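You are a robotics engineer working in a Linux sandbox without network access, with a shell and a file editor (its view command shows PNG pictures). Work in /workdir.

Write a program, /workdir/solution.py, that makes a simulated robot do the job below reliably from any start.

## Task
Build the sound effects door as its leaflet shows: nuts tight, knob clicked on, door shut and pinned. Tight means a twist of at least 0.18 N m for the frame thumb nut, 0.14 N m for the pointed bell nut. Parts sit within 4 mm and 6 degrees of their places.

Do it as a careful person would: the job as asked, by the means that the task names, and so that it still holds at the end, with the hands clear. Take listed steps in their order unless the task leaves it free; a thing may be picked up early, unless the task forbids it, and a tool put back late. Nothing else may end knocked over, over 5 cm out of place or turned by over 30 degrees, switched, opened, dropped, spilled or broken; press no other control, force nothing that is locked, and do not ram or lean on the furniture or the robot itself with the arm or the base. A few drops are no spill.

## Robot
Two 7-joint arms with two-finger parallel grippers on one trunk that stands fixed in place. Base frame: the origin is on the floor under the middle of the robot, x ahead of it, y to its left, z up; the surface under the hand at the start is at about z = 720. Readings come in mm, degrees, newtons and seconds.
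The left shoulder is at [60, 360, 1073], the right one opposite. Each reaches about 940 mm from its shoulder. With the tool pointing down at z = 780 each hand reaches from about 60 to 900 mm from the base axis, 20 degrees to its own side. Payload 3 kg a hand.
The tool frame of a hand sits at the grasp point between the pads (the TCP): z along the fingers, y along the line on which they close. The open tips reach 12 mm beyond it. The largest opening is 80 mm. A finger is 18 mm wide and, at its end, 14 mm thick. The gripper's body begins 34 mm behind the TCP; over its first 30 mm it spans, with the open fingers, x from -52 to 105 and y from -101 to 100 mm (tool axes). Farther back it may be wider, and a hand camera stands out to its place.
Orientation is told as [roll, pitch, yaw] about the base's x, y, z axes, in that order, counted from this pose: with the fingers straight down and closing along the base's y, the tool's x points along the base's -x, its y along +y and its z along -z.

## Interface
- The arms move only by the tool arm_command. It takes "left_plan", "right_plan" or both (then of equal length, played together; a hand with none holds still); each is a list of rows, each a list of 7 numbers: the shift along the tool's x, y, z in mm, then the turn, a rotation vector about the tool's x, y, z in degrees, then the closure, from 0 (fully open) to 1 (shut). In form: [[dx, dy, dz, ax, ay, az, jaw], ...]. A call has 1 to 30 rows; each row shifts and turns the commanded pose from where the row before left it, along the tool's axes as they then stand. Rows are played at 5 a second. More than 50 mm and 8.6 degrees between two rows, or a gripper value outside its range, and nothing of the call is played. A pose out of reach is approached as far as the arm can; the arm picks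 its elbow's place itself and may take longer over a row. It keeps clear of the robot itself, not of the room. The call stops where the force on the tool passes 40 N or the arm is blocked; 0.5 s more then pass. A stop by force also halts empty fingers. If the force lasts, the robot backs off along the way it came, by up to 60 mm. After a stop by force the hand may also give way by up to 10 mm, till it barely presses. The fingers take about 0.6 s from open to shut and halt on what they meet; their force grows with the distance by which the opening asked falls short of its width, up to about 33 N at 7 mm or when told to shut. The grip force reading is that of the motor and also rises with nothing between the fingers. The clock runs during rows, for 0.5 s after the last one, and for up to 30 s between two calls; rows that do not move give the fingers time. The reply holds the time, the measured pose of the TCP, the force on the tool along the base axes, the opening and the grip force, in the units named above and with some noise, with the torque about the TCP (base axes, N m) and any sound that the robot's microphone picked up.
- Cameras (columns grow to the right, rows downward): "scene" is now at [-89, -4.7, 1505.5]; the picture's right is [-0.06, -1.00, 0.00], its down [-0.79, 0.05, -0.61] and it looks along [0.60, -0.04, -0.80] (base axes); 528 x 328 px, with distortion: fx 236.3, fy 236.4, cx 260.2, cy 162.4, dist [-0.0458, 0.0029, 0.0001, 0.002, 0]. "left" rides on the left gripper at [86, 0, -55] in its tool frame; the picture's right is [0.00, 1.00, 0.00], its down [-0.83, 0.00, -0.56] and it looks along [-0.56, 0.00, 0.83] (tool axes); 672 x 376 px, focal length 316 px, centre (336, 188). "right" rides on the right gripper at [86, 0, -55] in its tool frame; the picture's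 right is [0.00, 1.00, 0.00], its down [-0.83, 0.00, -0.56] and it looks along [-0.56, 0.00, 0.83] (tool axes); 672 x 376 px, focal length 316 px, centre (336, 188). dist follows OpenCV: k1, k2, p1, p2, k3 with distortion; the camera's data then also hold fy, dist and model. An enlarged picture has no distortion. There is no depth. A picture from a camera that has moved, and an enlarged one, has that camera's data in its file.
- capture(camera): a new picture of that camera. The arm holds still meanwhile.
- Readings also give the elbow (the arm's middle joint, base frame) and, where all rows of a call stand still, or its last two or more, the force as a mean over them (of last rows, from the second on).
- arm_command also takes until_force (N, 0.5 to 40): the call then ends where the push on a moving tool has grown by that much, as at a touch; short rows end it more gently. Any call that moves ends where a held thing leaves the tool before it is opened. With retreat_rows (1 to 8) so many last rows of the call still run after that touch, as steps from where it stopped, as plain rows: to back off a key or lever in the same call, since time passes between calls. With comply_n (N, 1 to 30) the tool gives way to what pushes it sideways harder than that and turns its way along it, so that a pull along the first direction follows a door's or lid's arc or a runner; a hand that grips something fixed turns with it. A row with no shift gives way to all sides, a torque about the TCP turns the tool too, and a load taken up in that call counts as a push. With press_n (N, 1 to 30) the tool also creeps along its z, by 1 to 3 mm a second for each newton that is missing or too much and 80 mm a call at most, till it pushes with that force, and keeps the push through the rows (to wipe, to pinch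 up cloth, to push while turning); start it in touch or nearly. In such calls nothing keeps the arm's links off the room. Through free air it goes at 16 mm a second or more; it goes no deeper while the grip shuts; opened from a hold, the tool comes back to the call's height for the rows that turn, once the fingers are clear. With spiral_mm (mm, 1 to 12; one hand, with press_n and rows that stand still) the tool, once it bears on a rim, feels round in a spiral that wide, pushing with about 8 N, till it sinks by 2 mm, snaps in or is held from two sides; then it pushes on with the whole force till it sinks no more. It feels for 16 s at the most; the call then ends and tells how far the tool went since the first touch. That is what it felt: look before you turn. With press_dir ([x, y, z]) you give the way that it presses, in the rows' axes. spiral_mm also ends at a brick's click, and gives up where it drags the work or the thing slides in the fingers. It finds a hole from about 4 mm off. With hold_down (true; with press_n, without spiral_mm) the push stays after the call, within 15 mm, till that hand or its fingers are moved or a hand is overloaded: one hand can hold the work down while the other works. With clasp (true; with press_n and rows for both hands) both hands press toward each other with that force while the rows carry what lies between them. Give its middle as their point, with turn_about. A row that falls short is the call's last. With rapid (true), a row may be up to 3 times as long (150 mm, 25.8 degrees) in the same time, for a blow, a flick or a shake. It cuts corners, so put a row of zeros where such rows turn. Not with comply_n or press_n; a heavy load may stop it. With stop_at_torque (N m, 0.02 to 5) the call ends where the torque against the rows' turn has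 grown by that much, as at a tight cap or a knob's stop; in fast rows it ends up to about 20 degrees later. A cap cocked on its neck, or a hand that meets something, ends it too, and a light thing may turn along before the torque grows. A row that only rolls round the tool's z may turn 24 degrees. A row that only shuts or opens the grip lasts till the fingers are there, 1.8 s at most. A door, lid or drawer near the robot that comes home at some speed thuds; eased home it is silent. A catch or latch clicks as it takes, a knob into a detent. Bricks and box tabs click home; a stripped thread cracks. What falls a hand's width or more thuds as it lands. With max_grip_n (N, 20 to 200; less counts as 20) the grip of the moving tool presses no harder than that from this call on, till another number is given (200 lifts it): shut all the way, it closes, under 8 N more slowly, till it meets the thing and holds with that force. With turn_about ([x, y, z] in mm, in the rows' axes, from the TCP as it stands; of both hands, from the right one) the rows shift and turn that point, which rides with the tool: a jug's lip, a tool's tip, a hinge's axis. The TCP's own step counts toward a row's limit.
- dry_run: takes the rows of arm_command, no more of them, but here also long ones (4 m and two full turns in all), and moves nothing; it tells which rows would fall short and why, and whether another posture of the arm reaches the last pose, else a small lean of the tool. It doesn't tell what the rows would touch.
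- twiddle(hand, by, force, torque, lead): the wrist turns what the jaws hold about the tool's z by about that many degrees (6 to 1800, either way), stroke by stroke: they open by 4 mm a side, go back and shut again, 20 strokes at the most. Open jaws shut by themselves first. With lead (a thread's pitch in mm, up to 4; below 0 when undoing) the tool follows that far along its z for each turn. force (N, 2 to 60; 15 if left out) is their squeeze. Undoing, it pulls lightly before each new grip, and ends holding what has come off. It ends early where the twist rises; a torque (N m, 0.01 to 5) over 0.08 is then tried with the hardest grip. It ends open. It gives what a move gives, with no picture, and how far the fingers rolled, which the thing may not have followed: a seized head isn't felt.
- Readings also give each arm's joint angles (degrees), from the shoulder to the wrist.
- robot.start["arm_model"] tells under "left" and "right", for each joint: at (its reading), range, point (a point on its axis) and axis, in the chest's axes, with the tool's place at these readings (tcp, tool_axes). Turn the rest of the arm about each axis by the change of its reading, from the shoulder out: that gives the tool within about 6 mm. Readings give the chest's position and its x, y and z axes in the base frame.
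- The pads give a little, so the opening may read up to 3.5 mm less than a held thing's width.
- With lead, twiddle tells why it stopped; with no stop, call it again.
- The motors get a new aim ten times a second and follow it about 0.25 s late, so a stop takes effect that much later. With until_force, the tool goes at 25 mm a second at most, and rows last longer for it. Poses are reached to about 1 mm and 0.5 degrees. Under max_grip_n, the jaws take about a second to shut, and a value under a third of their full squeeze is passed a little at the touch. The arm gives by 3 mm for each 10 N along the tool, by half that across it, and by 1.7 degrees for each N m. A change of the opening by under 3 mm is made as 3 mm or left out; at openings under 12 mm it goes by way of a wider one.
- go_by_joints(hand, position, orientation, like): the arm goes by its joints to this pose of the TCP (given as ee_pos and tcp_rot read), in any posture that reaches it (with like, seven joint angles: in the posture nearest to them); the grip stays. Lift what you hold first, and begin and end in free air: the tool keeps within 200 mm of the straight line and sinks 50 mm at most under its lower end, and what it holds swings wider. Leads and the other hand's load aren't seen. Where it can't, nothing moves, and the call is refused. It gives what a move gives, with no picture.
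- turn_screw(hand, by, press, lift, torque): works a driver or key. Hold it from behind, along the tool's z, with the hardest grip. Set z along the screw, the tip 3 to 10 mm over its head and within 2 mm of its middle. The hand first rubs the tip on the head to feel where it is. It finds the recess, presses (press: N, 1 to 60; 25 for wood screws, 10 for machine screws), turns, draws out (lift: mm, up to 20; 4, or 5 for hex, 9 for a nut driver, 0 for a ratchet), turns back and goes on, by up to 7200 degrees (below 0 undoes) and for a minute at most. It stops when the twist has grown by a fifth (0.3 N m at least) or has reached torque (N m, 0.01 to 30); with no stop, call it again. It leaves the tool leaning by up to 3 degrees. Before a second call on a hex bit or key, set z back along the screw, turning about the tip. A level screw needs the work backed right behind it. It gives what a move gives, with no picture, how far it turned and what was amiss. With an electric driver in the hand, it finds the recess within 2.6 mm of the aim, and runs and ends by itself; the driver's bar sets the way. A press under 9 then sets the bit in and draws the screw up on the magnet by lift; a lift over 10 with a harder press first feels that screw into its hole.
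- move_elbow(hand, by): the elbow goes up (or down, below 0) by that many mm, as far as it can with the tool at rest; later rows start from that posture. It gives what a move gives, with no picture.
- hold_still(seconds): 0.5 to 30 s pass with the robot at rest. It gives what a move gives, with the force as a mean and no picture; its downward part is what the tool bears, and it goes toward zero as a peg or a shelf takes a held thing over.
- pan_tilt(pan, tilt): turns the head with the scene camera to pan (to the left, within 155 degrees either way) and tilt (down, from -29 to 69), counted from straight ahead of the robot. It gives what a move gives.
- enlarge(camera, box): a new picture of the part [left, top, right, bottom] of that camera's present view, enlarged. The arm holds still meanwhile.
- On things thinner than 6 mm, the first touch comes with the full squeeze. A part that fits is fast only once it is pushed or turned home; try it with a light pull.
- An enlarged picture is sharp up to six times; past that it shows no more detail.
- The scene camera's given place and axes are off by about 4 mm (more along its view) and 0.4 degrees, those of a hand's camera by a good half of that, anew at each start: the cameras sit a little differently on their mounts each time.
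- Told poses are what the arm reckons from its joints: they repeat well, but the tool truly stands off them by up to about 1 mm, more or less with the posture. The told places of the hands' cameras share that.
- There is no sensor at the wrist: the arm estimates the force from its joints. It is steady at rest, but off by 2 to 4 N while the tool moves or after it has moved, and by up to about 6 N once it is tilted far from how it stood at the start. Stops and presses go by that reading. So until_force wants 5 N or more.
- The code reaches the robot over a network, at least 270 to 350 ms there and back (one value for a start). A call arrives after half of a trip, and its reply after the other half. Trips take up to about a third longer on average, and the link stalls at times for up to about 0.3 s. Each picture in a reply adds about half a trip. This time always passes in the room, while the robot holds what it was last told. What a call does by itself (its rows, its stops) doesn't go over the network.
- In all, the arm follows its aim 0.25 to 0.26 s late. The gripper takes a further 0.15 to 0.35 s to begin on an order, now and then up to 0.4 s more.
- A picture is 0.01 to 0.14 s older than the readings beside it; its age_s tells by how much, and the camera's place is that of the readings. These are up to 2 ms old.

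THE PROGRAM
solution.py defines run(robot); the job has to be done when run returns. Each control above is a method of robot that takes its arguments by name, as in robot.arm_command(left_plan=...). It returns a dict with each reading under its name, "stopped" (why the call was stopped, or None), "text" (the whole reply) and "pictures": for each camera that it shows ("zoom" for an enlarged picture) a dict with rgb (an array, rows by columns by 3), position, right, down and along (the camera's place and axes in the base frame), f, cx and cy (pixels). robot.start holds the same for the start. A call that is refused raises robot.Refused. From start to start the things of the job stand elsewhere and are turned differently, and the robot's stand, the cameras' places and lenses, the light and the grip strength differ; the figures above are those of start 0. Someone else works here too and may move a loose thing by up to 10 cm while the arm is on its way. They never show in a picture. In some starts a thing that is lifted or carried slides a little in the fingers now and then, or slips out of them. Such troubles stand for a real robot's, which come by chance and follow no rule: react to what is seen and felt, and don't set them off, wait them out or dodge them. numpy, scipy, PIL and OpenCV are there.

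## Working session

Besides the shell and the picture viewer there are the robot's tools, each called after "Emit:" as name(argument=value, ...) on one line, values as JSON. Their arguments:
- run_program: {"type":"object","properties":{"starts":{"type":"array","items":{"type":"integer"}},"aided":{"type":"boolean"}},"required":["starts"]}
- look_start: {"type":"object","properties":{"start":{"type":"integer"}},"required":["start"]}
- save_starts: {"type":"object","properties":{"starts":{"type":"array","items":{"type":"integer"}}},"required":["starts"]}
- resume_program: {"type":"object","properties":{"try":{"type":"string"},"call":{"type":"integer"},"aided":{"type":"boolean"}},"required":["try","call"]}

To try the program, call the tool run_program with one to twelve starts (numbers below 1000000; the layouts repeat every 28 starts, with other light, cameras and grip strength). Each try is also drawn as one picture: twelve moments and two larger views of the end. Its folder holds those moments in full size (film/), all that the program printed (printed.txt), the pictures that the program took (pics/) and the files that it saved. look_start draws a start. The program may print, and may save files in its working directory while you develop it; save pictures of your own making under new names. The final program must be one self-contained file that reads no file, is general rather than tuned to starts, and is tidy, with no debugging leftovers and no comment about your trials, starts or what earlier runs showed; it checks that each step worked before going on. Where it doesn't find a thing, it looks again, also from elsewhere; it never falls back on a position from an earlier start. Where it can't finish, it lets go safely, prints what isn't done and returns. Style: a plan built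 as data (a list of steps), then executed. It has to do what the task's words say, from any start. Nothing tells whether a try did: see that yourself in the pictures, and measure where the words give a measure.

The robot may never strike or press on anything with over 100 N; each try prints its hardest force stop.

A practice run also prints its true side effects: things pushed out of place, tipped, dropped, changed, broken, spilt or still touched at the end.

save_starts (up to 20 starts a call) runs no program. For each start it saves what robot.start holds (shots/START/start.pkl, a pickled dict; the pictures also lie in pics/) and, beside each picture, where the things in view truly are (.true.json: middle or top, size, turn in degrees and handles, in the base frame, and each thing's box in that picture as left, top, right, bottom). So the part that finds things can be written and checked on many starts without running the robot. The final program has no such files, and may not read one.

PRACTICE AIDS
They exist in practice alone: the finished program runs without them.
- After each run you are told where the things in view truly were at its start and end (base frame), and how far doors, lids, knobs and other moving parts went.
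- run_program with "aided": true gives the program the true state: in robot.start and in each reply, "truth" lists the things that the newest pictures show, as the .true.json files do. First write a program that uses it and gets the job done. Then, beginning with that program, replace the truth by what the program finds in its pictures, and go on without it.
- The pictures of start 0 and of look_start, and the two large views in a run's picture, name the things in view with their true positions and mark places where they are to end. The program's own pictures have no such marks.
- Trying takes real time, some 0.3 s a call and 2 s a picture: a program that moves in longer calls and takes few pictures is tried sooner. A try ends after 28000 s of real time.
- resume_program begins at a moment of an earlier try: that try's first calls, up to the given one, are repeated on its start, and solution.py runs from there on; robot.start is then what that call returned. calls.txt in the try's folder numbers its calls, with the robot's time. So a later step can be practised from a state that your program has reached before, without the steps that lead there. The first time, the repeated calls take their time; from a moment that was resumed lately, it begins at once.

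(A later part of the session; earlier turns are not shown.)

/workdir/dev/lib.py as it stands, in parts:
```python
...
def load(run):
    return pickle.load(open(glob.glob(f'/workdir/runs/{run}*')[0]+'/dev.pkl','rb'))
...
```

```bash
cd /workdir; cat src/77_survey* src/80_skills*
```

```text
# ---------------------------------------------------------------- finding the kit

LARGE = ("plinth", "door", "hinge post", "latch post", "lintel")
SMALL = ("first nut", "second nut", "bell nut", "pin", "knob", "dome")
LIKELY, CONFIRMED, SURE = 0.5, 0.62, 0.8
SCENE_ERROR, MOUNT_ERROR = (4, 4, 5, 0.4, 0.4, 0.4), (3, 3, 3, 0.3, 0.3, 0.3)


def sightings(cell, search, thing, rests, middle, radius):
    apart = {"plinth": cell.built(), "door": [thing, cell["door rest"]]}.get(thing.kind, [thing])
    others = [other for other in cell.known() if other not in apart and not cell.holder(other)]
    return search.find(thing, rests, middle, radius, others, cell.table)


def relocate(cell, thing, pose, rest):
    cell.move(thing, pose)
    thing.rest = rest
    if thing.kind == "door" and rest is LAID_OUT["door"]:
        cell["door rest"].pose = thing.spot()


def hand_view(cell, point, distance, elevation):
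    """A picture of a point by the nearest empty hand that can see it, or None."""
    sides = itertools.product(range(0, 360, 30), (elevation, elevation - 15, elevation - 30))
    eyes = [aim(point, side, lowered, distance) for side, lowered in sides]
    solids = [solid for thing in cell.known() for solid in thing.solids()]
    sights = [(point + 35 * unit(eye[:3, 3] - point))[None] for eye in eyes]
    costs = [1 + eye[2, 2] + 3 * hidden(sight, eye[:3, 3], solids)[0] + CHANCE.uniform(0, 0.2)
             for eye, sight in zip(eyes, sights)]
    for arm in sorted(cell.arms, key=lambda arm: np.linalg.norm(arm.shoulder - point)):
        posture, _ = viewpoint(cell, arm, eyes, costs, arm.other.berth(arm.other.parked))
        if posture is not None and not arm.load:
            arm.other.park()
            arm.set_opening(80)
            arm.travel(posture)
            return arm.capture()
    return None


def views(cell, near):
    """Pictures in which to search, each with a circle: first round a place, then farther and from elsewhere."""
    overview = cell.overview()
    yield overview, near, 200
    yield hand_view(cell, near, 400, 85), near, 300
    yield overview, near, 800
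    for aside in (40, -40):
        yield cell.overview(aside), 700 * heading(cell.pan + aside), 500
    places = ground(near, 620, 280)
    for place in sorted(places[cell.table.margin(places) > 0], key=lambda place: np.linalg.norm(place - near)):
        yield hand_view(cell, place, 420, 70), place, 300


def confirm(cell, thing, pose, rest, rests):
    """Whether a close look finds the thing about where it seemed to be."""
    points = apply(pose, thing.skin)
    middle, size = points.mean(axis=0), np.ptp(points, axis=0).max()
    with supposing(cell):
        relocate(cell, thing, pose, rest)
        picture = hand_view(cell, middle, 190 + size / 2, 65)
    if picture is None:
        return False
    score, pose, rest = sightings(cell, Search(picture), thing, rests, middle, 25 + size / 5)[0]
    if score > CONFIRMED:
        relocate(cell, thing, pose, rest)
        cell.table.clear_round(thing.points())
    return score > CONFIRMED


def locate(cell, thing, near):
    """Finds a thing that is not where it was thought to be, beginning near a place."""
    rests, tried = [LAID_OUT[thing.kind]], [np.full(3, np.inf)]
    for picture, middle, radius in views(cell, near * (1, 1, 0) + TABLE_Z * Z):
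        for score, pose, rest in sightings(cell, Search(picture), thing, rests, middle, radius)[:3] if picture else ():
            if score > LIKELY and np.linalg.norm(tried - pose[:3, 3], axis=1).min() > 15:
                tried.append(pose[:3, 3])
                if confirm(cell, thing, pose, rest, rests):
                    return
    raise Trouble(f"the {thing.name} is not found")


def mount_from_fingers(pictures):
    """The share of the open fingers' edges that the best fit finds, and how the camera sits according to it."""
    cases = []
    for guess in itertools.product((-4, 0, 4), (-4, 0, 4), (-5, 0, 5)):
        mount = Unknown(np.eye(4), MOUNT_ERROR)
        mount.pose = shift(guess)
        views = [(picture, [LENS, mount], [], []) for picture in pictures]
        cases.append((fit(views, [(open_fingers(), [np.eye(4)])], reaches=(2.5, 1.2, 0.7))[0], mount))
    return max(cases, key=lambda case: case[0])


def calibrate(cell, arm):
    """Finds how a hand's camera sits on its mount, from the hand's fingers and two views of the plinth."""
    plinth, pictures = cell["plinth"], []
    arm.other.park()
    arm.set_opening(80)
    for _ in range(2):
        eyes = [aim(plinth.pose[:3, 3], side, 60, 260) for side in range(0, 360, 30)]
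        costs = [sum(8 * max(eye[:2, 2] @ earlier.eye[:2, 2], 0) for earlier in pictures) for eye in eyes]
        posture, _ = viewpoint(cell, arm, eyes, costs, arm.other.berth())
        if posture is None:
            raise Trouble(f"the {arm.side} hand cannot see the plinth")
        arm.travel(posture)
        pictures.append(arm.capture())
    fingers = [closer for side in (46, -46) for closer in cell.enlarge(pictures[-1], apply(arm.pose, (0, side, 3)), 30)]
    finger_share, mount = mount_from_fingers(fingers)
    item = plinth.shape, cell.chain(plinth, {}, arm.side)
    stances = [[picture.stance, Unknown(np.eye(4), np.divide(STANCE_ERROR, 2)), LENS] for picture in pictures]
    plinth_share, = fit([(picture, stance + [mount.pose], picture.blockers, []) for picture, stance in zip(pictures, stances)],
                        [item], reaches=(8, 4, 2))
    if min(finger_share, plinth_share) < 0.6:
        raise Trouble(f"the {arm.side} camera's view does not agree with its place")
    fit([(picture, stance + [mount], picture.blockers, [item]) for picture, stance in zip(pictures, stances)]
        + [(picture, [LENS, mount], [], [(open_fingers(), [np.eye(4)])]) for picture in fingers], [], reaches=(2, 1.2, 0.7))
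    arm.lens, plinth.pose = LENS @ mount.pose, chain_pose(item[1])


def trim_scene_camera(cell, picture, plinth_spread):
    """Finds how the scene camera sits on its mount, and measures the things on the table anew."""
    things, error = cell.loose(), Unknown(np.eye(4), SCENE_ERROR)
    error.pose = picture.lens
    spreads = [plinth_spread if thing is cell["plinth"] else 12 for thing in things]
    chains = [[Unknown(thing.spot(), (spread, spread, 0.3, 0.1, 0.1, spread / 4)), thing.rest]
              for thing, spread in zip(things, spreads)]
    items = [(thing.shape, chain) for thing, chain in zip(things, chains)]
    fit([(picture, [picture.stance, error], picture.blockers, [])], items, reaches=(8, 4, 2, 1.2))
    for thing, chain in zip(things, chains):
        thing.pose = chain_pose(chain)
    cell.scene_lens = picture.lens = error.pose
    picture.eye = picture.stance @ picture.lens


def survey(cell):
    """Finds everything that the head sees, and returns the parts that a hand should look at."""
    search = Search(cell.overview())
    cell.table, doubtful = Table(search), []
    for name in LARGE + ("leaflet", "pin block") + SMALL:
        thing, plinth = cell[name], cell["plinth"].pose
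        middle = search.middle if plinth is None else plinth[:3, 3]
        score, thing.pose, _ = sightings(cell, search, thing, [thing.rest], middle, 480)[0]
        if name in SMALL or name in LARGE and score < SURE:
            doubtful.append(thing)
        if score < LIKELY - 0.05:
            thing.pose = None
        elif name in LARGE:
            trim_scene_camera(cell, search.picture, 12)
        if name == "lintel" and cell["door"].pose is not None:
            cell["door rest"].pose = cell["door"].spot()
    return doubtful


def find_kit(cell):
    """Finds all parts, and how the three cameras sit."""
    doubtful = survey(cell)
    for thing in [cell["plinth"]] + [thing for thing in doubtful if thing is not cell["plinth"]]:
        if thing.pose is None or not confirm(cell, thing, thing.pose, thing.rest, [thing.rest]):
            thing.pose = None
            locate(cell, thing, 600 * heading(cell.pan))
        if thing is cell["plinth"]:
            for arm in sorted(cell.arms, key=lambda arm: np.linalg.norm(arm.pose[:3, 3] - thing.pose[:3, 3])):
                calibrate(cell, arm)
    search = Search(cell.overview())
    trim_scene_camera(cell, search.picture, 0.5)
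    cell.table.note_clutter(search, [solid for thing in cell.known() for solid in thing.solids()])


# ---------------------------------------------------------------- handling parts


def look_at(cell, arm, part):
    """Measures a part with a hand's camera, and tells whether it is where it was thought to be."""
    picture = arm.capture()
    closer = cell.enlarge(picture, part.points().mean(axis=0), 80) if part.kind in ROUND else []
    return not cell.measure([picture] + closer, [part])


def close_on(arm, part, grip, spin=np.eye(4)):
    tool = part.pose @ spin @ grip.tool
    arm.glide(tool @ shift(0, 0, -25))
    stopped = arm.line(tool, 4, until_force=7)["stopped"]
    if not stopped:
        arm.set_opening(0)
    if stopped or not grip.width - 5 < arm.opening < grip.width + 2:
        grip.cost += 1
        let_go(arm, grip)
        raise Trouble(f"the {arm.side} hand has not got the {part.name}")
    arm.load, arm.grip, arm.in_hand = part, grip, inv(grip.tool)


def let_go(arm, grip):
    arm.load = None
    arm.set_opening(grip.opening)
    arm.glide(arm.pose @ shift(0, 0, -STAND_OFF), 10)


def check_hold(cell, arm):
    if not look_at(cell, arm, arm.load):
        raise Trouble(f"the {arm.load.name} is not seen in the {arm.side} hand")


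def check_place(cell, arm, part):
    if not look_at(cell, arm, part):
        part.lose()
        raise Trouble(f"the {part.name} is not where it was")


def pick_up(cell, part, stand):
    arm = stand.arm
    arm.other.park()
    arm.set_opening(stand.grip.opening)
    arm.travel(stand.postures[0])
    part.spin(stand.symmetry)
    check_place(cell, arm, part)
    close_on(arm, part, stand.grip)
    arm.glide(shift(0, 0, LIFT) @ arm.pose, 8)
    check_hold(cell, arm)


def hand_over(cell, part, giver, taker, postures):
    giving, taking, spin = postures
    taker.arm.park()
    giver.arm.travel(giving[1])
    check_hold(cell, giver.arm)
    taker.arm.set_opening(taker.grip.opening)
    taker.arm.travel(taking[0])
    if not look_at(cell, taker.arm, part):
        raise Trouble(f"the {taker.arm.side} hand does not see the {part.name}")
    close_on(taker.arm, part, taker.grip, spin)
    let_go(giver.arm, giver.grip)
    part.spin(spin)
    giver.arm.park()
    check_hold(cell, taker.arm)


def fetch(cell, part, way):
    """Brings a part into the last hand of a way, and returns that stand."""
    if not cell.holder(part):
        pick_up(cell, part, way.stands[0])
    for giver, taker, postures in zip(way.stands, way.stands[1:], way.meetings):
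        hand_over(cell, part, giver, taker, postures)
    return way.stands[-1]


def set_down(cell, part, stand, pose):
    arm, ground = stand.arm, pose @ inv(part.rest)
    arm.other.park()
    arm.travel(stand.postures[2])
    check_hold(cell, arm)
    tool = pose @ stand.symmetry @ inv(arm.in_hand)
    arm.glide(shift(0, 0, 8) @ tool)
    if not arm.line(shift(0, 0, -5) @ tool, 1.5, until_force=5)["stopped"]:
        raise Trouble(f"the {part.name} meets no table")
    part.pose, part.rest = pose @ stand.symmetry, inv(ground) @ pose @ stand.symmetry
    let_go(arm, stand.grip)
    check_place(cell, arm, part)


def move_to_better_spot(cell, step, cost_as_it_lies=np.inf):
    """Tells whether a better spot for the step's part was found."""
    part = cell[step.part]
    way, pose = way_to_better_spot(cell, step, cost_as_it_lies)
    if way:
        set_down(cell, part, fetch(cell, part, way), pose)
    return bool(way)


def put_away(cell, part):
    """Sets a held part down on the first free spot that its hand can reach."""
    for pose in free_spots(cell, part)[:40]:
        way = best_way(cell, part, first_stands(cell, part), picks(cell, part, pose))
        if way.stands:
            return set_down(cell, part, fetch(cell, part, way), pose)
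    raise Trouble(f"no free spot is found for the {part.name}")


# ---------------------------------------------------------------- fitting parts


class Fitting:
    """The work on one step, once a hand holds its part."""

    def __init__(self, cell, step, stand):
        self.cell, self.step, self.stand, self.planned_seat = cell, step, stand, step.seat(cell)
        self.arm, self.part = stand.arm, cell[step.part]

    def tool(self, height, aside=(0, 0, 0)):
        """The tool's pose with the part so high over its seat."""
        over = shift(np.add(aside, height * Z))
        return self.step.seat(self.cell) @ over @ self.stand.symmetry @ inv(self.arm.in_hand)

    def height(self):
        return apply(inv(self.step.seat(self.cell)), self.part.pose[:3, 3])[2]

    def pictures(self, arm, closely=True):
        picture = arm.capture()
        marks = apply(self.part.pose, self.step.marks) if closely else ()
        return [picture] + [closer for mark in marks for closer in self.cell.enlarge(picture, mark, 75)]

    def measure(self, pictures):
        """Measures the part and all that is built."""
        things = [self.part] + [thing for thing in self.cell.built() if thing is not self.part]
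        unseen = self.cell.measure(pictures, things, needed=[self.part, self.cell[self.step.host]])
        if unseen:
            raise Trouble(f"the {unseen[0].name} is not where it should be")

    def look(self, closely=True):
        self.measure(self.pictures(self.arm, closely) + self.pictures(self.arm.other, closely))

    def hover(self, posts):
        """Brings the part to just over its place and measures it there."""
        watcher = self.arm.other
        watcher.park()
        self.arm.travel(self.stand.postures[0])
        watcher.travel(posts[-1])
        self.look(closely=False)
        self.arm.glide(self.tool(self.step.depth + HOVER, self.step.lead_in))
        self.arm.glide(self.tool(self.step.depth + HOVER), 8)
        pictures = self.pictures(self.arm)
        for posture in posts[::-1]:
            watcher.travel(posture)
            pictures += self.pictures(watcher)
        self.measure(pictures)

    def enter(self, down_to, force):
        self.arm.glide(self.tool(self.step.depth + 3), 3)
        return self.arm.line(self.tool(down_to), 2, until_force=force)

    def release(self):
        self.part.fitted_by = self.step
        let_go(self.arm, self.stand.grip)

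    def lower(self):
        self.enter(self.step.drop or -2.5, 12)
        if self.height() > self.step.drop + 2.5:
            raise Trouble(f"the {self.part.name} does not go in")
        self.release()
        self.part.pose = self.step.seat(self.cell) @ self.stand.symmetry

    def hang(self):
        self.enter(-2, 12)
        if self.height() > 2.5:
            raise Trouble("the door does not go onto its pintles")
        self.arm.line(door_seat(self.cell, self.cell.ajar - NEARLY_SHUT) @ inv(self.arm.in_hand), 2)
        self.release()

    def click(self):
        """Squeezes the knob home between its hand and the other hand's fingertips behind the door."""
        worker, backer, seat, postures = self.arm, self.arm.other, self.step.seat(self.cell), self.stand.backing
        push, moved = -seat[:3, 2], seat @ inv(self.planned_seat)
        backer.set_opening(0)
        backer.travel(postures[0])
        backer.glide(shift(-8.5 * push) @ moved @ backer.tool(postures[1]), 5)
        self.enter(2, 8)
        if self.height() > 5:
            raise Trouble("the knob does not go onto its spindle")
        aims, before = {arm: arm.pose[:3, 3] for arm in (worker, backer)}, worker.reading("ft_force")
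        moves, heard = {worker: 1.2 * push, backer: -1.0 * push}, None
        while not heard and (before - worker.reading("ft_force")) @ push < 34 and self.height() > -10:
            heard = self.cell.nudge(moves).get("heard")
            aims = {arm: aims[arm] + moves[arm] for arm in aims}
        self.cell.nudge({arm: ((arm.pose[:3, 3] - aims[arm]) @ push + 3 * (arm is backer)) * push for arm in aims}, 3)
        backer.glide(backer.tool(postures[0]))
        if not heard:
            raise Trouble("the knob does not click")
        self.release()

    def bolt(self):
        """Sets the pin into the hasp, leads the hasp over the latch and lets the pin drop through both."""
        self.enter(PIN_SHANK - 6.5, 8)
        if self.height() > PIN_SHANK - 4.5:
            raise Trouble("the pin does not go into the hasp")
        self.cell.move(self.cell["door"], door_seat(self.cell, 0))
        latch = apply(self.cell["latch post"].pose, LATCH_EYE)
        aside = apply(inv(self.step.seat(self.cell)), latch) * (1, 1, 0)
        self.arm.line(self.tool(PIN_SHANK - 7.5, aside), 1.5, until_force=8)
        self.arm.line(self.tool(self.step.drop, aside), 2, until_force=8)
        if self.height() > self.step.drop + 2:
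            raise Trouble("the pin does not go into the latch")
        self.release()
        self.part.pose = self.step.seat(self.cell) @ self.stand.symmetry

    def screw(self):
        """Sets a nut on its stud and turns it tight."""
        self.enter(2, 6)
        if self.height() > self.step.depth - 2.5:
            raise Trouble(f"the {self.part.name} does not go onto its stud")
        self.part.fitted_by, self.arm.load = self.step, None
        self.tighten()

    def tighten(self):
        """Takes a nut that stands on its stud anew along the stud's axis and turns it tight."""
        arm, grip = self.arm, self.stand.grip
        arm.set_opening(grip.opening)
        arm.glide(self.step.seat(self.cell) @ shift(0, 0, self.height() + 1) @ self.stand.symmetry @ grip.tool, 4)
        arm.other.park()
        before = arm.pose[2, 3]
        self.part.tight = twiddle_tight(arm, self.step.torque)
        self.part.pose = shift(0, 0, arm.pose[2, 3] - before) @ self.part.pose
        self.release()
        if not self.part.tight:
            raise Trouble(f"the {self.part.name} does not get tight")
        self.part.pose = self.step.seat(self.cell) @ self.stand.symmetry

    def carry_out(self, posts):
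        self.hover(posts)
        try:
            self.step.drive(self)
        except Trouble:
            if self.arm.load:
                self.arm.line(self.tool(self.step.depth + HOVER), 3)
            raise


def twiddle_tight(arm, torque):
    """Turns a nut till its twist is well over the given torque, and tells whether that came about."""
    for margin in (1.4, 1.4, 1.4, 1.4, 1.2):
        reply = arm.cell.call("twiddle", hand=arm.side, by=1080, torque=margin * torque, lead=1.0)
        arm.jaw = 1 - arm.opening / 80
        if reply["stopped"]:
            return "torque asked for" in reply["stopped"]
    return False
```

```bash
cd /workdir; cat src/85_actions* src/90_plan* src/95_run*; cat dev/harness.py dev/resume.py
```

```text
# ---------------------------------------------------------------- the actions of the plan


def bring_within_reach(cell, step):
    """Moves a part to a better spot now, if it can, where it could not be fitted well from where it lies."""
    part = cell[step.part]
    with foreseeing(cell, step):
        cost = np.inf if cell.holder(part) else way_to_fit(cell, step).cost
    part.handy = cost < GOOD_ENOUGH or move_to_better_spot(cell, step, cost)
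    if cell.holder(part):
        put_away(cell, part)


def look_over(cell, part):
    """Pictures of a part from wherever a hand sees it well."""
    middle = part.points().mean(axis=0)
    picture = hand_view(cell, middle, 280, 50)
    if picture is None:
        raise Trouble(f"no hand can see the {part.name}")
    return [picture] + cell.enlarge(picture, middle, 140)


def inspect(cell, step, pictures):
    """Checks that a part sits in its place."""
    part = cell[step.part]
    if cell.measure(pictures, [part] + [thing for thing in cell.built() if thing is not part], needed=[part]):
        raise Trouble(f"the {part.name} is not seen in its place")
    error = inv(step.seat(cell)) @ part.pose
    if np.linalg.norm(apply(error, step.pivot) - step.pivot) > 3 or angle_between(error[:3, 2], Z) > 5:
        part.fitted_by, part.rest = None, inv(on_table(*part.pose[:2, 3], 0)) @ part.pose
        raise Trouble(f"the {part.name} is not home")


def tighten_again(cell, step):
    stand = min(placings(cell, step), key=lambda stand: stand.cost, default=None)
    if not stand:
        raise Trouble(f"no hand reaches the {step.part}")
    fitting = Fitting(cell, step, stand)
    stand.arm.travel(stand.postures[0])
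    fitting.measure(fitting.pictures(stand.arm))
    fitting.tighten()


def fit_part(cell, step):
    part = cell[step.part]
    if part.fitted_by:
        if step.torque and not part.tight:
            tighten_again(cell, step)
        return inspect(cell, step, look_over(cell, part))
    way, posts = watched_way(cell, step)
    if not way and move_to_better_spot(cell, step):
        way, posts = watched_way(cell, step)
    if not way:
        raise Trouble(f"no way is found to fit the {part.name}")
    fitting = Fitting(cell, step, way.stands[-1])
    fetch(cell, part, way)
    fitting.carry_out(posts)
    inspect(cell, step, fitting.pictures(fitting.arm) + fitting.pictures(fitting.arm.other, not step.torque))
    fitting.arm.other.park()


def door_ajar(cell):
    return -azimuth((inv(cell["hinge post"].pose) @ cell["door"].pose)[:2, 0])


def shut_door(cell, step):
    """Takes an open door by its top and swings it to."""
    door = cell["door"]
    if door_ajar(cell) < NEARLY_SHUT + 2:
        return
    stand = min(swings(cell, door_ajar(cell)), key=lambda stand: stand.cost, default=None)
    if not stand:
        raise Trouble("no hand can shut the door")
    arm = stand.arm
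    arm.other.park()
    arm.set_opening(stand.grip.opening)
    arm.travel(stand.postures[0])
    if cell.measure([arm.capture()], cell.built(), needed=[door]):
        raise Trouble("the door is not where it was")
    close_on(arm, door, stand.grip)
    start, ajar = arm.pose, door_ajar(cell)
    try:
        arm.expect_free(arm.play([door_seat(cell, angle) @ inv(door_seat(cell, ajar)) @ start
                                  for angle in np.linspace(ajar, 0.5, int(ajar / 2) + 2)[1:]]))
    finally:
        let_go(arm, stand.grip)
    if cell.measure([arm.capture()], cell.built(), needed=[door]) or door_ajar(cell) > NEARLY_SHUT + 2:
        raise Trouble("the door is not shut")


# ---------------------------------------------------------------- the plan


@dataclass(eq=False)
class Step:
    """One step of the leaflet. A part that is fitted goes in along its own -z."""
    title: str
    part: str
    host: str                       # what it is fitted to
    seat: object                    # its pose at the end of the step, as a function of the cell
    depth: float = 0                # how far it goes in from the first contact
    marks: tuple = ((0, 0, 0),)     # its points that make that contact
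    drive: object = Fitting.lower   # how it is taken home
    action: object = fit_part
    tilt: float = 120               # how far the tool may lean from the part's axis
    lead_in: tuple = (0, 0, 35)     # from where it comes to hover over its seat
    backed: float = 0               # how far behind its seat the other hand takes the push
    torque: float = 0               # the twist (N m) from which it is tight
    drop: float = 0                 # how far short of its seat it may be let go
    pivot: tuple = (0, 0, 0)        # round which point it has play once it is in
    play: tuple = (0.5, 0.5, 1.5, 1, 1, 0.01)


def on(host, pose):
    return lambda cell: cell[host].pose @ pose


def door_seat(cell, ajar=NEARLY_SHUT):
    return cell["hinge post"].pose @ shift(PINTLE) @ turn(Z, -ajar) @ shift(-KNUCKLE)


def lintel_seat(cell):
    left, right = (apply(cell[post].pose, POST_HEIGHT * Z) for post in ("hinge post", "latch post"))
    return shift((left + right) / 2) @ turn(Z, azimuth(right - left))


def post_step(post, x):
    return Step(f"stand the {post} in its socket", post, "plinth", on("plinth", shift(x, SOCKET_Y, 0)),
                TENON_LENGTH, ((0, 0, -TENON_LENGTH),), play=(0.3, 0.3, 1.5, 0.7, 0.7, 1))


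def nut_step(nut, post):
    return Step(f"tighten a thumb nut on the {post}", nut, post, on(post, shift(0, 0, POST_HEIGHT + LINTEL_HEIGHT)),
                STUD_TOP - POST_HEIGHT - LINTEL_HEIGHT, drive=Fitting.screw, tilt=NUT_LEAN, torque=0.18)


HINGED = {"pivot": KNUCKLE, "play": (0.4, 0.4, 1.5, 0.4, 0.4, 4)}
PLAN = [
    post_step("hinge post", -SOCKET_X),
    post_step("latch post", SOCKET_X),
    Step("hang the door", "door", "hinge post", lambda cell: door_seat(cell, cell.ajar),
         20.2, (KNUCKLE, KNUCKLE + HINGE_SPACING * Z), Fitting.hang, lead_in=(0, -50, 0), **HINGED),
    Step("click the knob on", "knob", "door", on("door", SPINDLE), 9.3, drive=Fitting.click, tilt=60, backed=DOOR_BACK),
    Step("shut the door", "door", "hinge post", door_seat, drive=None, action=shut_door, **HINGED),
    Step("pin the door", "pin", "door", on("door", shift(HASP_EYE - PIN_SHANK * Z)), PIN_SHANK, drive=Fitting.bolt,
         tilt=90, lead_in=(0, 0, 20), drop=9, pivot=(0, 0, PIN_SHANK), play=(0.5, 0.5, 1.5, 3, 3, 0.01)),
    Step("lay the lintel on the posts", "lintel", "plinth", lintel_seat, STUD_TOP - POST_HEIGHT,
         ((-SOCKET_X, 0, 0), (SOCKET_X, 0, 0)), tilt=20, play=(1, 1, 1.5, 0.5, 0.5, 0.5)),
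    nut_step("first nut", "hinge post"),
    nut_step("second nut", "latch post"),
    Step("put the dome on", "dome", "lintel", on("lintel", shift(0, 0, DOME_SEAT)), BELL_STUD_TOP - DOME_SEAT, tilt=45),
    Step("tighten the bell nut", "bell nut", "lintel", on("lintel", shift(0, 0, DOME_SEAT + DOME_HEIGHT)),
         BELL_STUD_TOP - DOME_SEAT - DOME_HEIGHT, drive=Fitting.screw, tilt=NUT_LEAN, torque=0.14),
]


# ---------------------------------------------------------------- carrying out the plan

TRIES = 6


def feel_hands(cell):
    """Notes what has slipped out of a hand."""
    for arm in cell.arms:
        if arm.load:
            arm.play([arm.pose] * 5)
            if arm.opening < 1.5:
                arm.load.lose()
                arm.load = None


def recover(cell, part):
    """Takes the hands away after trouble, and finds the frame and the part again."""
    feel_hands(cell)
    plinth = cell["plinth"]
    if cell.measure([cell.overview()], cell.built(), needed=[plinth]):
        locate(cell, plinth, plinth.pose[:3, 3])
    if part.pose is None:
        locate(cell, part, part.last_seen)


def persist(cell, action, step):
    for attempt in range(TRIES):
        try:
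            if attempt:
                recover(cell, cell[step.part])
            return action(cell, step)
        except Trouble as trouble:
            print(f"Trouble with the step '{step.title}': {trouble}.")
    raise Trouble(f"the step '{step.title}' is given up")


def stand_down(cell):
    """Sets down what is still held and takes the hands away."""
    for _ in range(TRIES):
        try:
            feel_hands(cell)
            for arm in cell.arms:
                if arm.load:
                    put_away(cell, arm.load)
            return cell.park()
        except Trouble as trouble:
            print(f"Trouble with clearing the hands: {trouble}.")


def run(robot):
    cell = Cell(robot)
    try:
        find_kit(cell)
        choose_ajar(cell)
        for step in PLAN:
            for coming in PLAN[len(cell.done):]:
                if coming.drive and not cell[coming.part].handy:
                    persist(cell, bring_within_reach, coming)
            persist(cell, step.action, step)
            cell.done.append(step)
    except Trouble as trouble:
        print(f"Stopping: {trouble}.")
    stand_down(cell)
    left = [step.title for step in PLAN[len(cell.done):]]
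    print(f"Not done: {'; '.join(left)}." if left else "The door is built, shut and pinned.")


# ======== development harness
import pickle, time, zlib, base64, os, traceback, builtins
np.set_printoptions(precision=2,suppress=True,linewidth=170)
RESUME=None
LOG=[]; HEAD=[]
def log(*a): LOG.append(' '.join(map(str,a)))
def head(*a): log(*a); HEAD.append(' '.join(map(str,a)))
class Logged:
    def __init__(s,robot,n=0):
        s._r=robot; s.start=robot.start; s.Refused=robot.Refused; s.log=[]; s.n=n; s.truth={}; s.clock=0; s.note(robot.start)
    def note(s,r):
        s.clock=r.get('clock',s.clock)
        if r.get('truth'): s.last_truth=r['truth']
        for t in r.get('truth') or []:
            k=t['name']
            if k=='frame thumb nut':
                s.nuts=[q for q in getattr(s,'nuts',[]) if np.linalg.norm(np.subtract(q['centre'],t['centre']))>20]+[t]
            s.truth[k]=t
    def __getattr__(s,n):
        if n in('nuts','last_truth'): raise AttributeError(n)
        def f(**kw):
            s.n+=1
            try: r=getattr(s._r,n)(**kw)
            except s._r.Refused as e:
                head(f'  [{s.n}] REFUSED {n}: {e}'); raise
            s.log.append((s.n,n,kw,{k:v for k,v in r.items() if k not in('pictures',)})); s.note(r)
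            extra=[l for l in r.get('text','').split('\n') if not l.startswith(('left_','right_','clock','chest','head pan','stops so far','left joints allow','right joints allow'))]
            if n not in('capture','enlarge') and (extra or r.get('stopped') or 'until_force' in kw):
                h='left' if 'left_plan' in kw or kw.get('hand')=='left' else 'right'
                if extra or r.get('stopped') or np.linalg.norm(r[h+'_ft_force'])>5: log(f'  [{s.n}] {n} {h} F={r[h+"_ft_force"]} z={r[h+"_ee_pos"][2]} w={r[h+"_grip_width"]} stopped={(r.get("stopped") or "").replace("the force on the tool changed by as much as until_force asks","TOUCH")[:110]}',*[e for e in extra if str(r.get('stopped')) not in e])
            return r
        return f
TRUE={'door plinth':'plinth','hinge post':'hinge post','latch post':'latch post','small door':'door','lintel':'lintel','bell dome':'dome','locking pin':'pin','china door knob':'knob','frame thumb nut':'nut','pointed bell nut':'bell nut','slotted door rest':'door rest','door leaflet':'leaflet','pin block':'pin block'}
def true_poses(things):
    out={}
    for t in things:
        n=TRUE.get(t['name'])
        if n is None: continue
        x,y,z=t['centre']; T=shift(x,y,720)@turn(Z,t['yaw'])
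        if n=='nut': n='second nut' if 'first nut' in out else 'first nut'
        if n=='door': T=T@shift(-2.2,11,0)
        out[n]=T@LAID_OUT['thumb nut' if n.endswith('t nut') or n.endswith('d nut') else n]
    return out
def hull_bare(cell):
    from scipy.spatial import Delaunay
    D=Delaunay(np.vstack([t.points()[::10,:2] for t in cell.known()]))
    cell.table=Table.__new__(Table); cell.table.clutter=np.zeros((0,3)); cell.table.margin=lambda p:np.where(D.find_simplex(p[...,:2])>=0,100,0)
def wtxt(w): return '>'.join(f'{s.arm.side[0]}{s.grip.tilt:.0f}'+(f'@{s.grip.tool[2,3]:.0f}' if s.grip.tool[2,3]>40 or s.grip.tool[2,3]<0 else '') for s in (w.stands if w.meetings else w.stands[:1]))+f' {w.cost:.1f}'
THING_KEYS=('shape','skin','symmetries','fitted_by')
def get_state(c):
    return dict(things={n:({k:v for k,v in t.__dict__.items() if k not in THING_KEYS},t.fitted_by and PLAN.index(t.fitted_by)) for n,t in c.things.items()},
                arms=[(a.jaw,a.lens,a.load and a.load.name,a.in_hand,a.grip and a.grip.tool) for a in c.arms],
                readings={k:v for k,v in c.readings.items() if k not in('pictures','truth','text')},n=c.robot.n,
                table=c.table and (c.table.clutter,c.table.margins),
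                extra={k:v for k,v in c.__dict__.items() if k not in('robot','readings','arms','things','table','done')},ndone=len(c.done))
def set_state(c,S):
    for n,(d,k) in S['things'].items(): c[n].__dict__.update(d); c[n].fitted_by=None if k is None else PLAN[k]
    for a,(j,l,n,h,g) in zip(c.arms,S['arms']):
        a.jaw,a.lens,a.load,a.in_hand=j,l,n and c[n],h
        if n: a.grip=min(grips_for(c[n].kind),key=lambda q:np.abs(q.tool-g).sum())
    if S['table']:
        t=c.table=Table.__new__(Table); t.clutter,t.margins=S['table']
        x,y=np.indices(t.CELLS)*t.CELL+t.CORNER[:,None,None]; t.grid=np.dstack([x,y,0*x+TABLE_Z])
    c.__dict__.update(S.get('extra',{})); c.done=PLAN[:S.get('ndone',0)]
def pack(p):
    d={k:v for k,v in p.__dict__.items() if k not in('_smooth','rgb') and not k.startswith('_')}; d['jpg']=cv2.imencode('.jpg',np.uint8(p.rgb),[1,97,cv2.IMWRITE_JPEG_SAMPLING_FACTOR,cv2.IMWRITE_JPEG_SAMPLING_FACTOR_444])[1]; return d
def unpack(d):
    p=Picture.__new__(Picture); p.__dict__.update(d); p.rgb=cv2.imdecode(d['jpg'],1); p._smooth={}; return p
def fmt(d): return '['+' '.join('%.1f'%x for x in d)+']'
MEAS=[]; STATES={}; FINDS=[]; CELL=[]
def wrap(owner,name):
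    def deco(f):
        old=owner[name] if isinstance(owner,dict) else getattr(owner,name)
        new=lambda *a,**k:f(old,*a,**k)
        owner.__setitem__(name,new) if isinstance(owner,dict) else setattr(owner,name,new)
    return deco
def truth_of(c,name):
    k={v:k for k,v in TRUE.items()}.get(name)
    ts=[c.robot.truth[k]] if k in c.robot.truth else getattr(c.robot,'nuts',[])[-2:] if not k else []
    return ' '.join(f"{t['centre']} yaw {t['yaw']} tilt {t.get('tilt')}" for t in ts)
def instrument():
    g=globals(); last={}; packed={}
    @wrap(Cell,'attempt')
    def _(old,c,*a,**k):
        r=old(c,*a,**k); last['all'].append(r[1]); return r
    @wrap(Cell,'measure')
    def _(old,c,pictures,things,*a,**k):
        S=get_state(c); before=[t.pose for t in things]; hb=[c.holder(t) and c.holder(t).in_hand for t in things]; last['all']=[]
        r=old(c,pictures,things,*a,**k); sh=max(last['all'],key=sum)
        MEAS.append(dict(state=S,after=get_state(c),pictures=[pack(p) for p in pictures],things=[t.name for t in things],shares=sh))
        msg=[]
        for t,b,h,s in zip(things,before,hb,sh):
            d=twist(c.holder(t).in_hand@inv(h)) if h is not None else twist(inv(b)@t.pose)
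            if t is things[0] or s<.7 or np.abs(d).max()>1.5 and t.name in('plinth','door'):
                msg.append(f'{t.name}{"*" if h is not None else ""} {s:.2f}'+(' '+fmt(d) if np.abs(d).max()>.95 else ''))
        log(f'  [{c.robot.n}] m{len(MEAS)-1} {pictures[0].camera[0]}{len(pictures)}',' | '.join(msg),'UNSEEN' if r else '')
        return r
    @wrap(g,'sightings')
    def _(old,c,search,t,rests,middle,radius):
        S=get_state(c); r=old(c,search,t,rests,middle,radius); p=search.picture
        if id(p) not in packed: packed[id(p)]=(p,pack(p))
        FINDS.append(dict(state=S,pic=packed[id(p)][1],lens=p.lens,thing=t.name,rests=rests,middle=middle,radius=radius,found=r[:4],truth=getattr(c.robot,'last_truth',None)))
        o=[s for s,P,_ in r if P is not None and r[0][1] is not None and (gap(P,r[0][1])[0]>10 or t.kind in('plinth','door','pin') and angle_between(P[:3,0]+P[:3,2],r[0][1][:3,0]+r[0][1][:3,2])>20)]
        log(f'  [{c.robot.n}] f{len(FINDS)-1} {p.camera} {t.name} {r[0][0]:.2f}/{max(o,default=0):.2f}',r[0][1] is not None and fmt(apply(r[0][1],t.skin).mean(axis=0)),truth_of(c,t.name)); return r
    @wrap(g,'fetch')
    def _(old,c,part,way): log(f'  fetch {part.name} {wtxt(way)}'); return old(c,part,way)
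    @wrap(Arm,'travel')
    def _(old,a,goal,*x,**k):
        old(a,goal,*x,**k); cl=a.cell.room().clearance(a.link_solids(a.joints),60)[0]
        if cl<25: log('  links clear',cl.round(),'dev',(a.joints-goal).round())
    @wrap(Fitting,'enter')
    def _(old,f,*a):
        r=old(f,*a); log('  height %.1f'%f.height()); return r
    @wrap(g,'persist')
    def _(old,c,action,st):
        label=action.__name__.split('_')[0]+' '+st.part
        if RESUME and label in RESUME_DONE and action is not bring_within_reach: return
        if RESUME and action is bring_within_reach and 'fit '+st.part in RESUME_DONE: return
        mark(c,label); first=[RESUME and RESUME_STATE.pop('recover',0)]
        def act(c,st):
            if first.pop() if first else 0: raise Trouble('resumed')
            return action(c,st)
        old(c,act,st); DONE.append(label)
        if action is fit_part: log('  seat error',fmt(twist(inv(st.seat(c))@c[st.part].pose)),truth_of(c,st.part))
    @wrap(g,'recover')
    def _(old,c,*a):
        mark(c,f'recover {c.robot.n}'); return old(c,*a)
    @wrap(g,'find_kit')
    def _(old,c):
        CELL.append(c)
        if RESUME: set_state(c,RESUME_STATE); c.done=[]; g['choose_ajar']=lambda c:0; return
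        old(c); log('lenses',*[fmt(twist(inv(LENS)@a.lens)) for a in c.arms],fmt(twist(c.scene_lens)),'clutter',len(c.table.clutter))
    g['print']=lambda *a:head(f'[{CELL[0].robot.n}]',*a)
DONE=[]
def mark(c,label):
    STATES[label]={**get_state(c),'done':list(DONE)}
    if not label.startswith('bring'): log(f'== {label} call {c.robot.n} t={c.robot.clock:.0f} cpu={time.process_time():.0f}')
real_run=run
def run(robot):
    global RESUME_STATE,RESUME_DONE
    instrument(); r=Logged(robot)
    if RESUME:
        S=RESUME_STATE=pickle.loads(zlib.decompress(base64.b64decode(RESUME))); RESUME_DONE=S['done']; DONE.extend(S['done']); r.n=S['n']
        r.start={**S['readings'],**robot.start,'arm_model':S['readings']['arm_model'],'pictures':{'scene':S['scene']}}
    try: real_run(r)
    except Exception: head(traceback.format_exc(-3))
    finally:
        if CELL: mark(CELL[0],'end')
        sc=dict(r.start['pictures']['scene']); sc['rgb']=np.zeros_like(sc['rgb'])
        pickle.dump(dict(meas=MEAS,states=STATES,log=r.log,finds=FINDS,scene=sc),open('dev.pkl','wb'))
        open('log.txt','w').write('\n'.join(LOG)+'\n'); builtins.print('\n'.join(h[:150] for h in HEAD[-6:]))
import sys,pickle,zlib,base64,glob
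d=glob.glob(f'/workdir/runs/{sys.argv[1]}*')[0]; D=pickle.load(open(d+'/dev.pkl','rb')); S=D['states'][sys.argv[2]]; S['scene']=D['scene']
if sys.argv[2].startswith('recover'): print('NOTE: resumes at the action; recover is forced'); S['recover']=True
open('/workdir/solution.py','a').write(f'\nRESUME={base64.b64encode(zlib.compress(pickle.dumps(S)))!r}\n'); print(d.split('/')[-1],'call',S['n'])
```

```bash
cd /workdir; cat dev/lib.py dev/fake.py dev/vf.py dev/vm.py dev/lg.py dev/ed.py; ls runs | tail -20; ls runs/026_start8
```

```text
exec(open('/workdir/dev/env.py').read())
class Fake:
    def __init__(s): s.start=start(0); s.n=0
def load(run):
    return pickle.load(open(glob.glob(f'/workdir/runs/{run}*')[0]+'/dev.pkl','rb'))
def cell_at(S):
    f=Fake(); f.start={**f.start,**S['readings']}; c=Cell(f); set_state(c,S); return c
def draw(im,p,c,names,col):
    solids=[s for t in c.known() for s in t.solids()]+p.blockers
    for n in names:
        t=c[n]
        if t.pose is None: continue
        pts,_,w=t.shape.contour(apply(inv(t.pose),p.eye[:3,3])); pts=apply(t.pose,pts)
        pts=pts[~hidden(pts,p.eye[:3,3],solids)]
        for u,v in p.project(pts)[::2]:
            if 0<=u<im.shape[1]-1 and 0<=v<im.shape[0]-1: im[int(round(v)),int(round(u))]=col
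def show(D,ids,out='v/a.png',cols=2,scale=1,only=None):
    I={}
    for i in ids:
        m=D['meas'][i]; a,b=cell_at(m['state']),cell_at(m['after'])
        for k,d in enumerate(m['pictures']):
            if only and k not in only: continue
            p=unpack(d); im=p.rgb.copy(); draw(im,p,a,m['things'],(255,0,0)); draw(im,p,b,m['things'],(0,255,0)); I[f'm{i}.{k} {p.camera}']=dict(rgb=im)
    sheet(I,list(I),out,cols,True,scale)
def plot(c,extra=(),out='v/a.png',marks=()):
    sets=[(c.room().points[:-1],(0,0,0))]+[(skin(every(a.solids(j)),14),col) for a,j,col in extra]+list(marks)
    im=np.full((520,1200,3),255,np.uint8); k=.42
    if c.table and hasattr(c.table,'margins'): sets.append((c.table.grid[np.abs(c.table.margins-60)<3],(0,200,200)))
    for P,col in sets:
        for u,v in((330-k*P[:,1],510-k*P[:,0]),(700+k*P[:,0],510-k*(P[:,2]-600))):
            ok=(u>0)&(u<1199)&(v>0)&(v<519); im[v[ok].astype(int),u[ok].astype(int)]=col
    cv2.imwrite(out,im)
B,G,Rd=(255,0,0),(0,160,0),(0,0,255)
def refind(D,i):
    f=D['finds'][i]; c=cell_at(f['state']); p=unpack(f['pic']); p.lens=f['lens']; p.eye=p.stance@p.lens; S=Search(p)
    return c,S,f,sightings(c,S,c[f['thing']],f['rests'],f['middle'],f['radius'])
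# python3 dev/fake.py 0 1 2 : kinematic dry run with perfect sight
exec(open('/workdir/dev/lib.py').read())
import inspect as _insp, os
def callers(): 
    f=sys._getframe(); out={}
    while f: out.setdefault(f.f_code.co_name,f.f_locals); f=f.f_back
    return out
class Kin:
    class Refused(Exception): pass
    def __init__(s,n):
        s.start=start(n); s.n=0; s.clock=0; s.R={k:v for k,v in s.start.items() if k not in('pictures','truth')}; s.notes=[]
    def put(s,a,j):
        T=a.tool(j); s.R[a.side+'_ee_pos']=T[:3,3]; s.R[a.side+'_tcp_rot']=told_angles(T); s.R[a.side+'_joint angles']=a.to_reading(j)
    def reply(s,**k): s.n+=1; return {**s.R,'stopped':None,**k}
    def arm_command(s,**kw):
        C=callers(); out={}
        for a in s.cell.arms:
            rows=kw.get(a.side+'_plan')
            if not rows: continue
            T,j=a.pose,a.joints; js=[]
            for r in rows:
                T=T@from_twist(np.array(r[:6])); j2,ok=a.solve(T[None],j[None],10,0.03)
                if not ok[0]: j2,ok=a.solve(T[None],j2,40,0)
                j=j2[0]; js.append(j)
            if gap(a.tool(j),T)[0]>3: out['stopped']='out of reach %.0f'%gap(a.tool(j),T)[0]
            if 'travel' in C:
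                cl=s.cell.room(a.other.solids(a.other.joints)).clearance(a.link_solids(np.array(js)),30).min()
                if cl<8: s.notes.append(f'links {cl:.0f}')
            s.put(a,j); s.R[a.side+'_ee_pos']=T[:3,3]; s.R[a.side+'_tcp_rot']=told_angles(T); jaw=rows[-1][6]
            s.R[a.side+'_grip_width']=80*(1-jaw) if jaw<1 else C['close_on']['grip'].width-1 if 'close_on' in C else a.opening if a.load else 0
        if 'set_down' in C and 'until_force' in kw: out['stopped']='touch'
        if 'nudge' in C: out['heard']='snap'
        return s.reply(**out)
    def go_by_joints(s,hand,like,**k):
        a=[a for a in s.cell.arms if a.side==hand][0]; s.put(a,a.from_reading(like)); return s.reply()
    def twiddle(s,hand,**k):
        s.R[hand+'_grip_width']=34; return s.reply(stopped='torque asked for')
Arm.capture=lambda a:None
Cell.enlarge=lambda *a:[]
Cell.measure=lambda *a,**k:[]
Cell.overview=lambda c,*a:c.park()
def inspect(c,st,p): c[st.part].pose=st.seat(c)
STORED={}
for d in sorted(glob.glob('/workdir/runs/*/dev.pkl')):
    if int(d.split('/')[-2][:3])>=25: STORED[int(d.split('start')[1].split('/')[0])%28]=d
def find_kit(c):
    c.robot.cell=c; globals()['TRIES']=2; n=c.robot.layout; hull=True
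    for name,T in true_poses(shot_things(n)).items(): c[name].pose=T
    if c['pin'].pose is None: c['pin'].pose=on_table(800,330,0)@LAID_OUT['pin']
    f=f'/workdir/dev/tables/{n}.pkl'
    if os.path.exists(f):
        S=pickle.load(open(f,'rb')); keep={k:t.pose for k,t in c.things.items()}; set_state(c,{**S,'arms':[(0.,LENS,None,None,None)]*2})
        for k,t in c.things.items():
            t.rest=LAID_OUT[t.kind]; t.fitted_by=None
            if keep[k] is not None: t.pose=keep[k]
    else: hull_bare(c)
    if JIT:
        rng=np.random.default_rng(JIT+n)
        for t in c.known():
            if t.name not in('door','door rest'): t.pose=on_table(*(t.spot()[:2,3]+rng.normal(0,1.5,2)),azimuth(t.spot()[:3,0])+rng.normal(0,.5))@t.rest
    c.park()
JIT=int(os.environ.get('JIT',0))
_fetch=fetch
_choose=choose_ajar
def choose_ajar(c):
    _choose(c)
    if c.ajar>2: c.robot.notes.append(f'MO ajar {c.ajar}')
_watch=watch_posts
def watch_posts(c,st,s):
    r=_watch(c,st,s)
    if os.environ.get('ALL'): c.robot.notes.append(f'w{s.arm.side[0]}{len(r[0])} {r[1]:.1f}')
    return r
def fetch(c,part,way): c.robot.notes.append(('' if 'move_to_better_spot' not in callers() else 'MOVE ')+f'{part.name[:5]} {wtxt(way)}'); return _fetch(c,part,way)
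def dry(n):
    r=Kin(n); r.layout=n; t=time.process_time(); g=globals(); g['print']=lambda *a:r.notes.append('!! '+' '.join(map(str,a)).replace('Trouble with the step ','')) if 'is built' not in a[0] else 0
    try: real_run(r)
    except Exception: r.notes.append(traceback.format_exc(-2)[-600:].join(('Tr ','')))
    del g['print']; print(n,' | '.join(x for x in r.notes if os.environ.get('ALL') or x[:2] in('!!','Tr','MO') or '>' in x or x.startswith('links')),'%.0fs'%(time.process_time()-t),flush=True); return r
if __name__=='__main__':
    for n in map(int,sys.argv[1:]): dry(n)
exec(open('/workdir/dev/lib.py').read())
if __name__=='__main__':
    D=load(sys.argv[1]); I={}
    for i in map(int,sys.argv[2:]):
        c,S,f,r=refind(D,i); p=S.picture; im=p.rgb.copy(); t=c[f['thing']]; print(i,[(round(s,2),P is not None and P[:3,3].round()) for s,P,_ in r[:3]])
        t.pose=r[0][1]; draw(im,p,c,[t.name],(0,255,0)); pm=np.uint8(np.dstack([S.painted(t.kind),S.painted('table')*.5,S.painted(t.kind)])*255)
        if p.camera=='scene':
            u,v=np.clip(p.project(t.pose[:3,3] if t.pose is not None else f['middle']).astype(int),(336,188),(1164,712)); im,pm=(a[v-188:v+188,u-336:u+336] for a in(im,pm))
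        I[f'f{i} {t.name}']=dict(rgb=np.ascontiguousarray(im)); I[f'f{i} paint']=dict(rgb=np.ascontiguousarray(pm))
    sheet(I,list(I),'v/a.png',2,True,.8)
exec(open('/workdir/dev/lib.py').read())
show(load(sys.argv[1]),[int(x) for x in sys.argv[2:]])
import pickle,glob,sys
d=pickle.load(open(glob.glob(f'/workdir/runs/{sys.argv[1]}*')[0]+'/dev.pkl','rb'))
lo,hi=int(sys.argv[2]),int(sys.argv[3]) if len(sys.argv)>3 else 10**6
for n,c,kw,r in d['log']:
    if lo<=n<=hi and c not in('capture','enlarge'):
        for h in 'left','right':
            if h+'_plan' in kw or kw.get('hand')==h:
                print(n,c[:7],h[0],len(kw.get(h+'_plan',[])),r.get('clock'),*[r.get(h+'_'+k) for k in('ee_pos','tcp_rot','grip_width','grip_force','ft_force','ft_torque')],{k:v for k,v in kw.items() if not k.endswith('plan') and k not in('hand','like','position','orientation')} or '')
def sub(f,a,b,n=1):
    import glob
    f=glob.glob(f'/workdir/src/{f}*')[0] if f[0].isdigit() else '/workdir/'+f
    s=open(f).read(); assert a in s,(f,a); assert n==0 or s.count(a)==1,(f,a,s.count(a)); open(f,'w').write(s.replace(a,b))
def between(f,a,b,new):
    import glob
    f=glob.glob(f'/workdir/src/{f}*')[0] if f[0].isdigit() else '/workdir/'+f
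    s=open(f).read(); i=s.index(a); j=s.index(b,i) if b else len(s); open(f,'w').write(s[:i]+new+s[j:])
024_start51
024_start52
024_start55
025_start0
025_start1
025_start2
025_start3
025_start4
025_start5
025_start6
025_start7
026_start0
026_start1
026_start12
026_start2
026_start4
026_start5
026_start6
026_start7
026_start8
calls.txt
dev.pkl
film
film.png
log.txt
pics
printed.txt
solution.py
```

```bash
cd /workdir; python3 - <<'E'
import pickle,numpy as np
for r,n in (('026_start8',77),('026_start1',317)):
    D=pickle.load(open(f'runs/{r}/dev.pkl','rb'))
    for i,c,kw,rep in D['log']:
        if n-7<=i<=n+1:
            h='left' if 'left_plan' in kw else 'right' if 'right_plan' in kw else kw.get('camera','right')
            print(r,i,c,h,len(kw.get(h+'_plan',[])),rep.get('clock'),rep.get(h+'_ee_pos'),rep.get(h+'_tcp_rot'),rep.get(h+'_grip_width'),rep.get('stopped'),rep.get('heard'))
    t=[rep['truth'] for i,c,kw,rep in D['log'] if i>n and rep.get('truth')][0]
    print([x for x in t if 'post' in x['name'] or 'thumb' in x['name']])
E
```

```text
026_start8 70 enlarge right 0 None None None None None None
026_start8 71 arm_command right 4 158.9 [549.8, -497.6, 760.3] [-0.2, 25.1, -60.3] 34.6 None None
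026_start8 72 arm_command right 7 161.2 [545.3, -488.3, 738.4] [-0.2, 25.1, -59.9] 34.6 None None
026_start8 73 arm_command right 2 162.8 [545.3, -488.3, 738.4] [-0.2, 25.1, -59.9] 24.0 None None
026_start8 74 arm_command right 7 165.1 [545.0, -488.3, 792.7] [-0.3, 25.1, -59.9] 24.0 None None
026_start8 75 capture right 0 None None None None None None
026_start8 76 enlarge right 0 None None None None None None
026_start8 77 arm_command right 20 168.6 [567.7, -495.0, 888.2] [0.3, 25.1, -58.4] 0.0 stopped in row 6 (right hand): the held thing left the tool; the commanded pose is now the measured one thud
026_start8 78 arm_command right 5 170.4 [567.8, -494.9, 888.2] [0.3, 25.1, -58.4] 0.0 None None
[{'name': 'hinge post', 'centre': [749.0, -287.0, 741.0], 'size': [28.0, 42.0, 227.0], 'yaw': -178.0, 'tilt': 90, 'foot_top_z': [720.0, 761.0]}, {'name': 'latch post', 'centre': [347.0, -262.0, 745.0], 'size': [37.0, 50.0, 227.0], 'yaw': 177.0, 'tilt': 90, 'foot_top_z': [720.0, 770.0]}, {'name': 'frame thumb nut', 'centre': [826.0, -156.0, 727.0], 'size': [26.0, 25.0, 15.0], 'yaw': 148.0, 'tilt': 0, 'foot_top_z': [720.0, 735.0]}, {'name': 'frame thumb nut', 'centre': [653.0, -507.0, 732.0], 'size': [26.0, 25.0, 15.0], 'yaw': 101.0, 'tilt': 90, 'foot_top_z': [715.0, 750.0]}]
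026_start1 310 arm_command right 3 732.4 [441.2, 157.8, 811.6] [0.0, 0.0, 132.8] 46.1 None None
026_start1 311 capture right 0 None None None None None None
026_start1 312 arm_command right 4 734.7 [437.4, 155.3, 761.2] [0.1, 0.3, 132.2] 46.1 None None
026_start1 313 arm_command right 7 736.9 [437.3, 155.0, 736.9] [0.0, -0.1, 132.2] 46.1 None None
026_start1 314 arm_command right 2 738.6 [437.2, 155.0, 737.0] [0.0, -0.1, 132.2] 36.7 None None
026_start1 315 arm_command right 7 740.8 [436.6, 154.5, 792.4] [0.0, -0.1, 132.2] 36.7 None None
026_start1 316 capture right 0 None None None None None None
026_start1 317 arm_command right 30 744.4 [420.5, 132.9, 813.9] [7.6, -6.5, 102.5] 0.0 stopped in row 9 (right hand): the held thing left the tool; the commanded pose is now the measured one thud
026_start1 318 arm_command right 5 746.2 [420.5, 132.9, 814.0] [7.6, -6.5, 102.5] 0.0 None None
[{'name': 'hinge post', 'centre': [620.0, 234.0, 842.0], 'size': [28.0, 42.0, 227.0], 'yaw': 47.0, 'tilt': 0, 'foot_top_z': [728.0, 955.0]}, {'name': 'latch post', 'centre': [382.0, 98.0, 738.0], 'size': [37.0, 50.0, 227.0], 'yaw': 61.0, 'tilt': 90, 'foot_top_z': [720.0, 757.0]}, {'name': 'frame thumb nut', 'centre': [579.0, 335.0, 727.0], 'size': [26.0, 25.0, 15.0], 'yaw': -129.0, 'tilt': 0, 'foot_top_z': [720.0, 735.0]}, {'name': 'frame thumb nut', 'centre': [490.0, 325.0, 727.0], 'size': [26.0, 25.0, 15.0], 'yaw': 10.0, 'tilt': 0, 'foot_top_z': [720.0, 735.0]}]
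```

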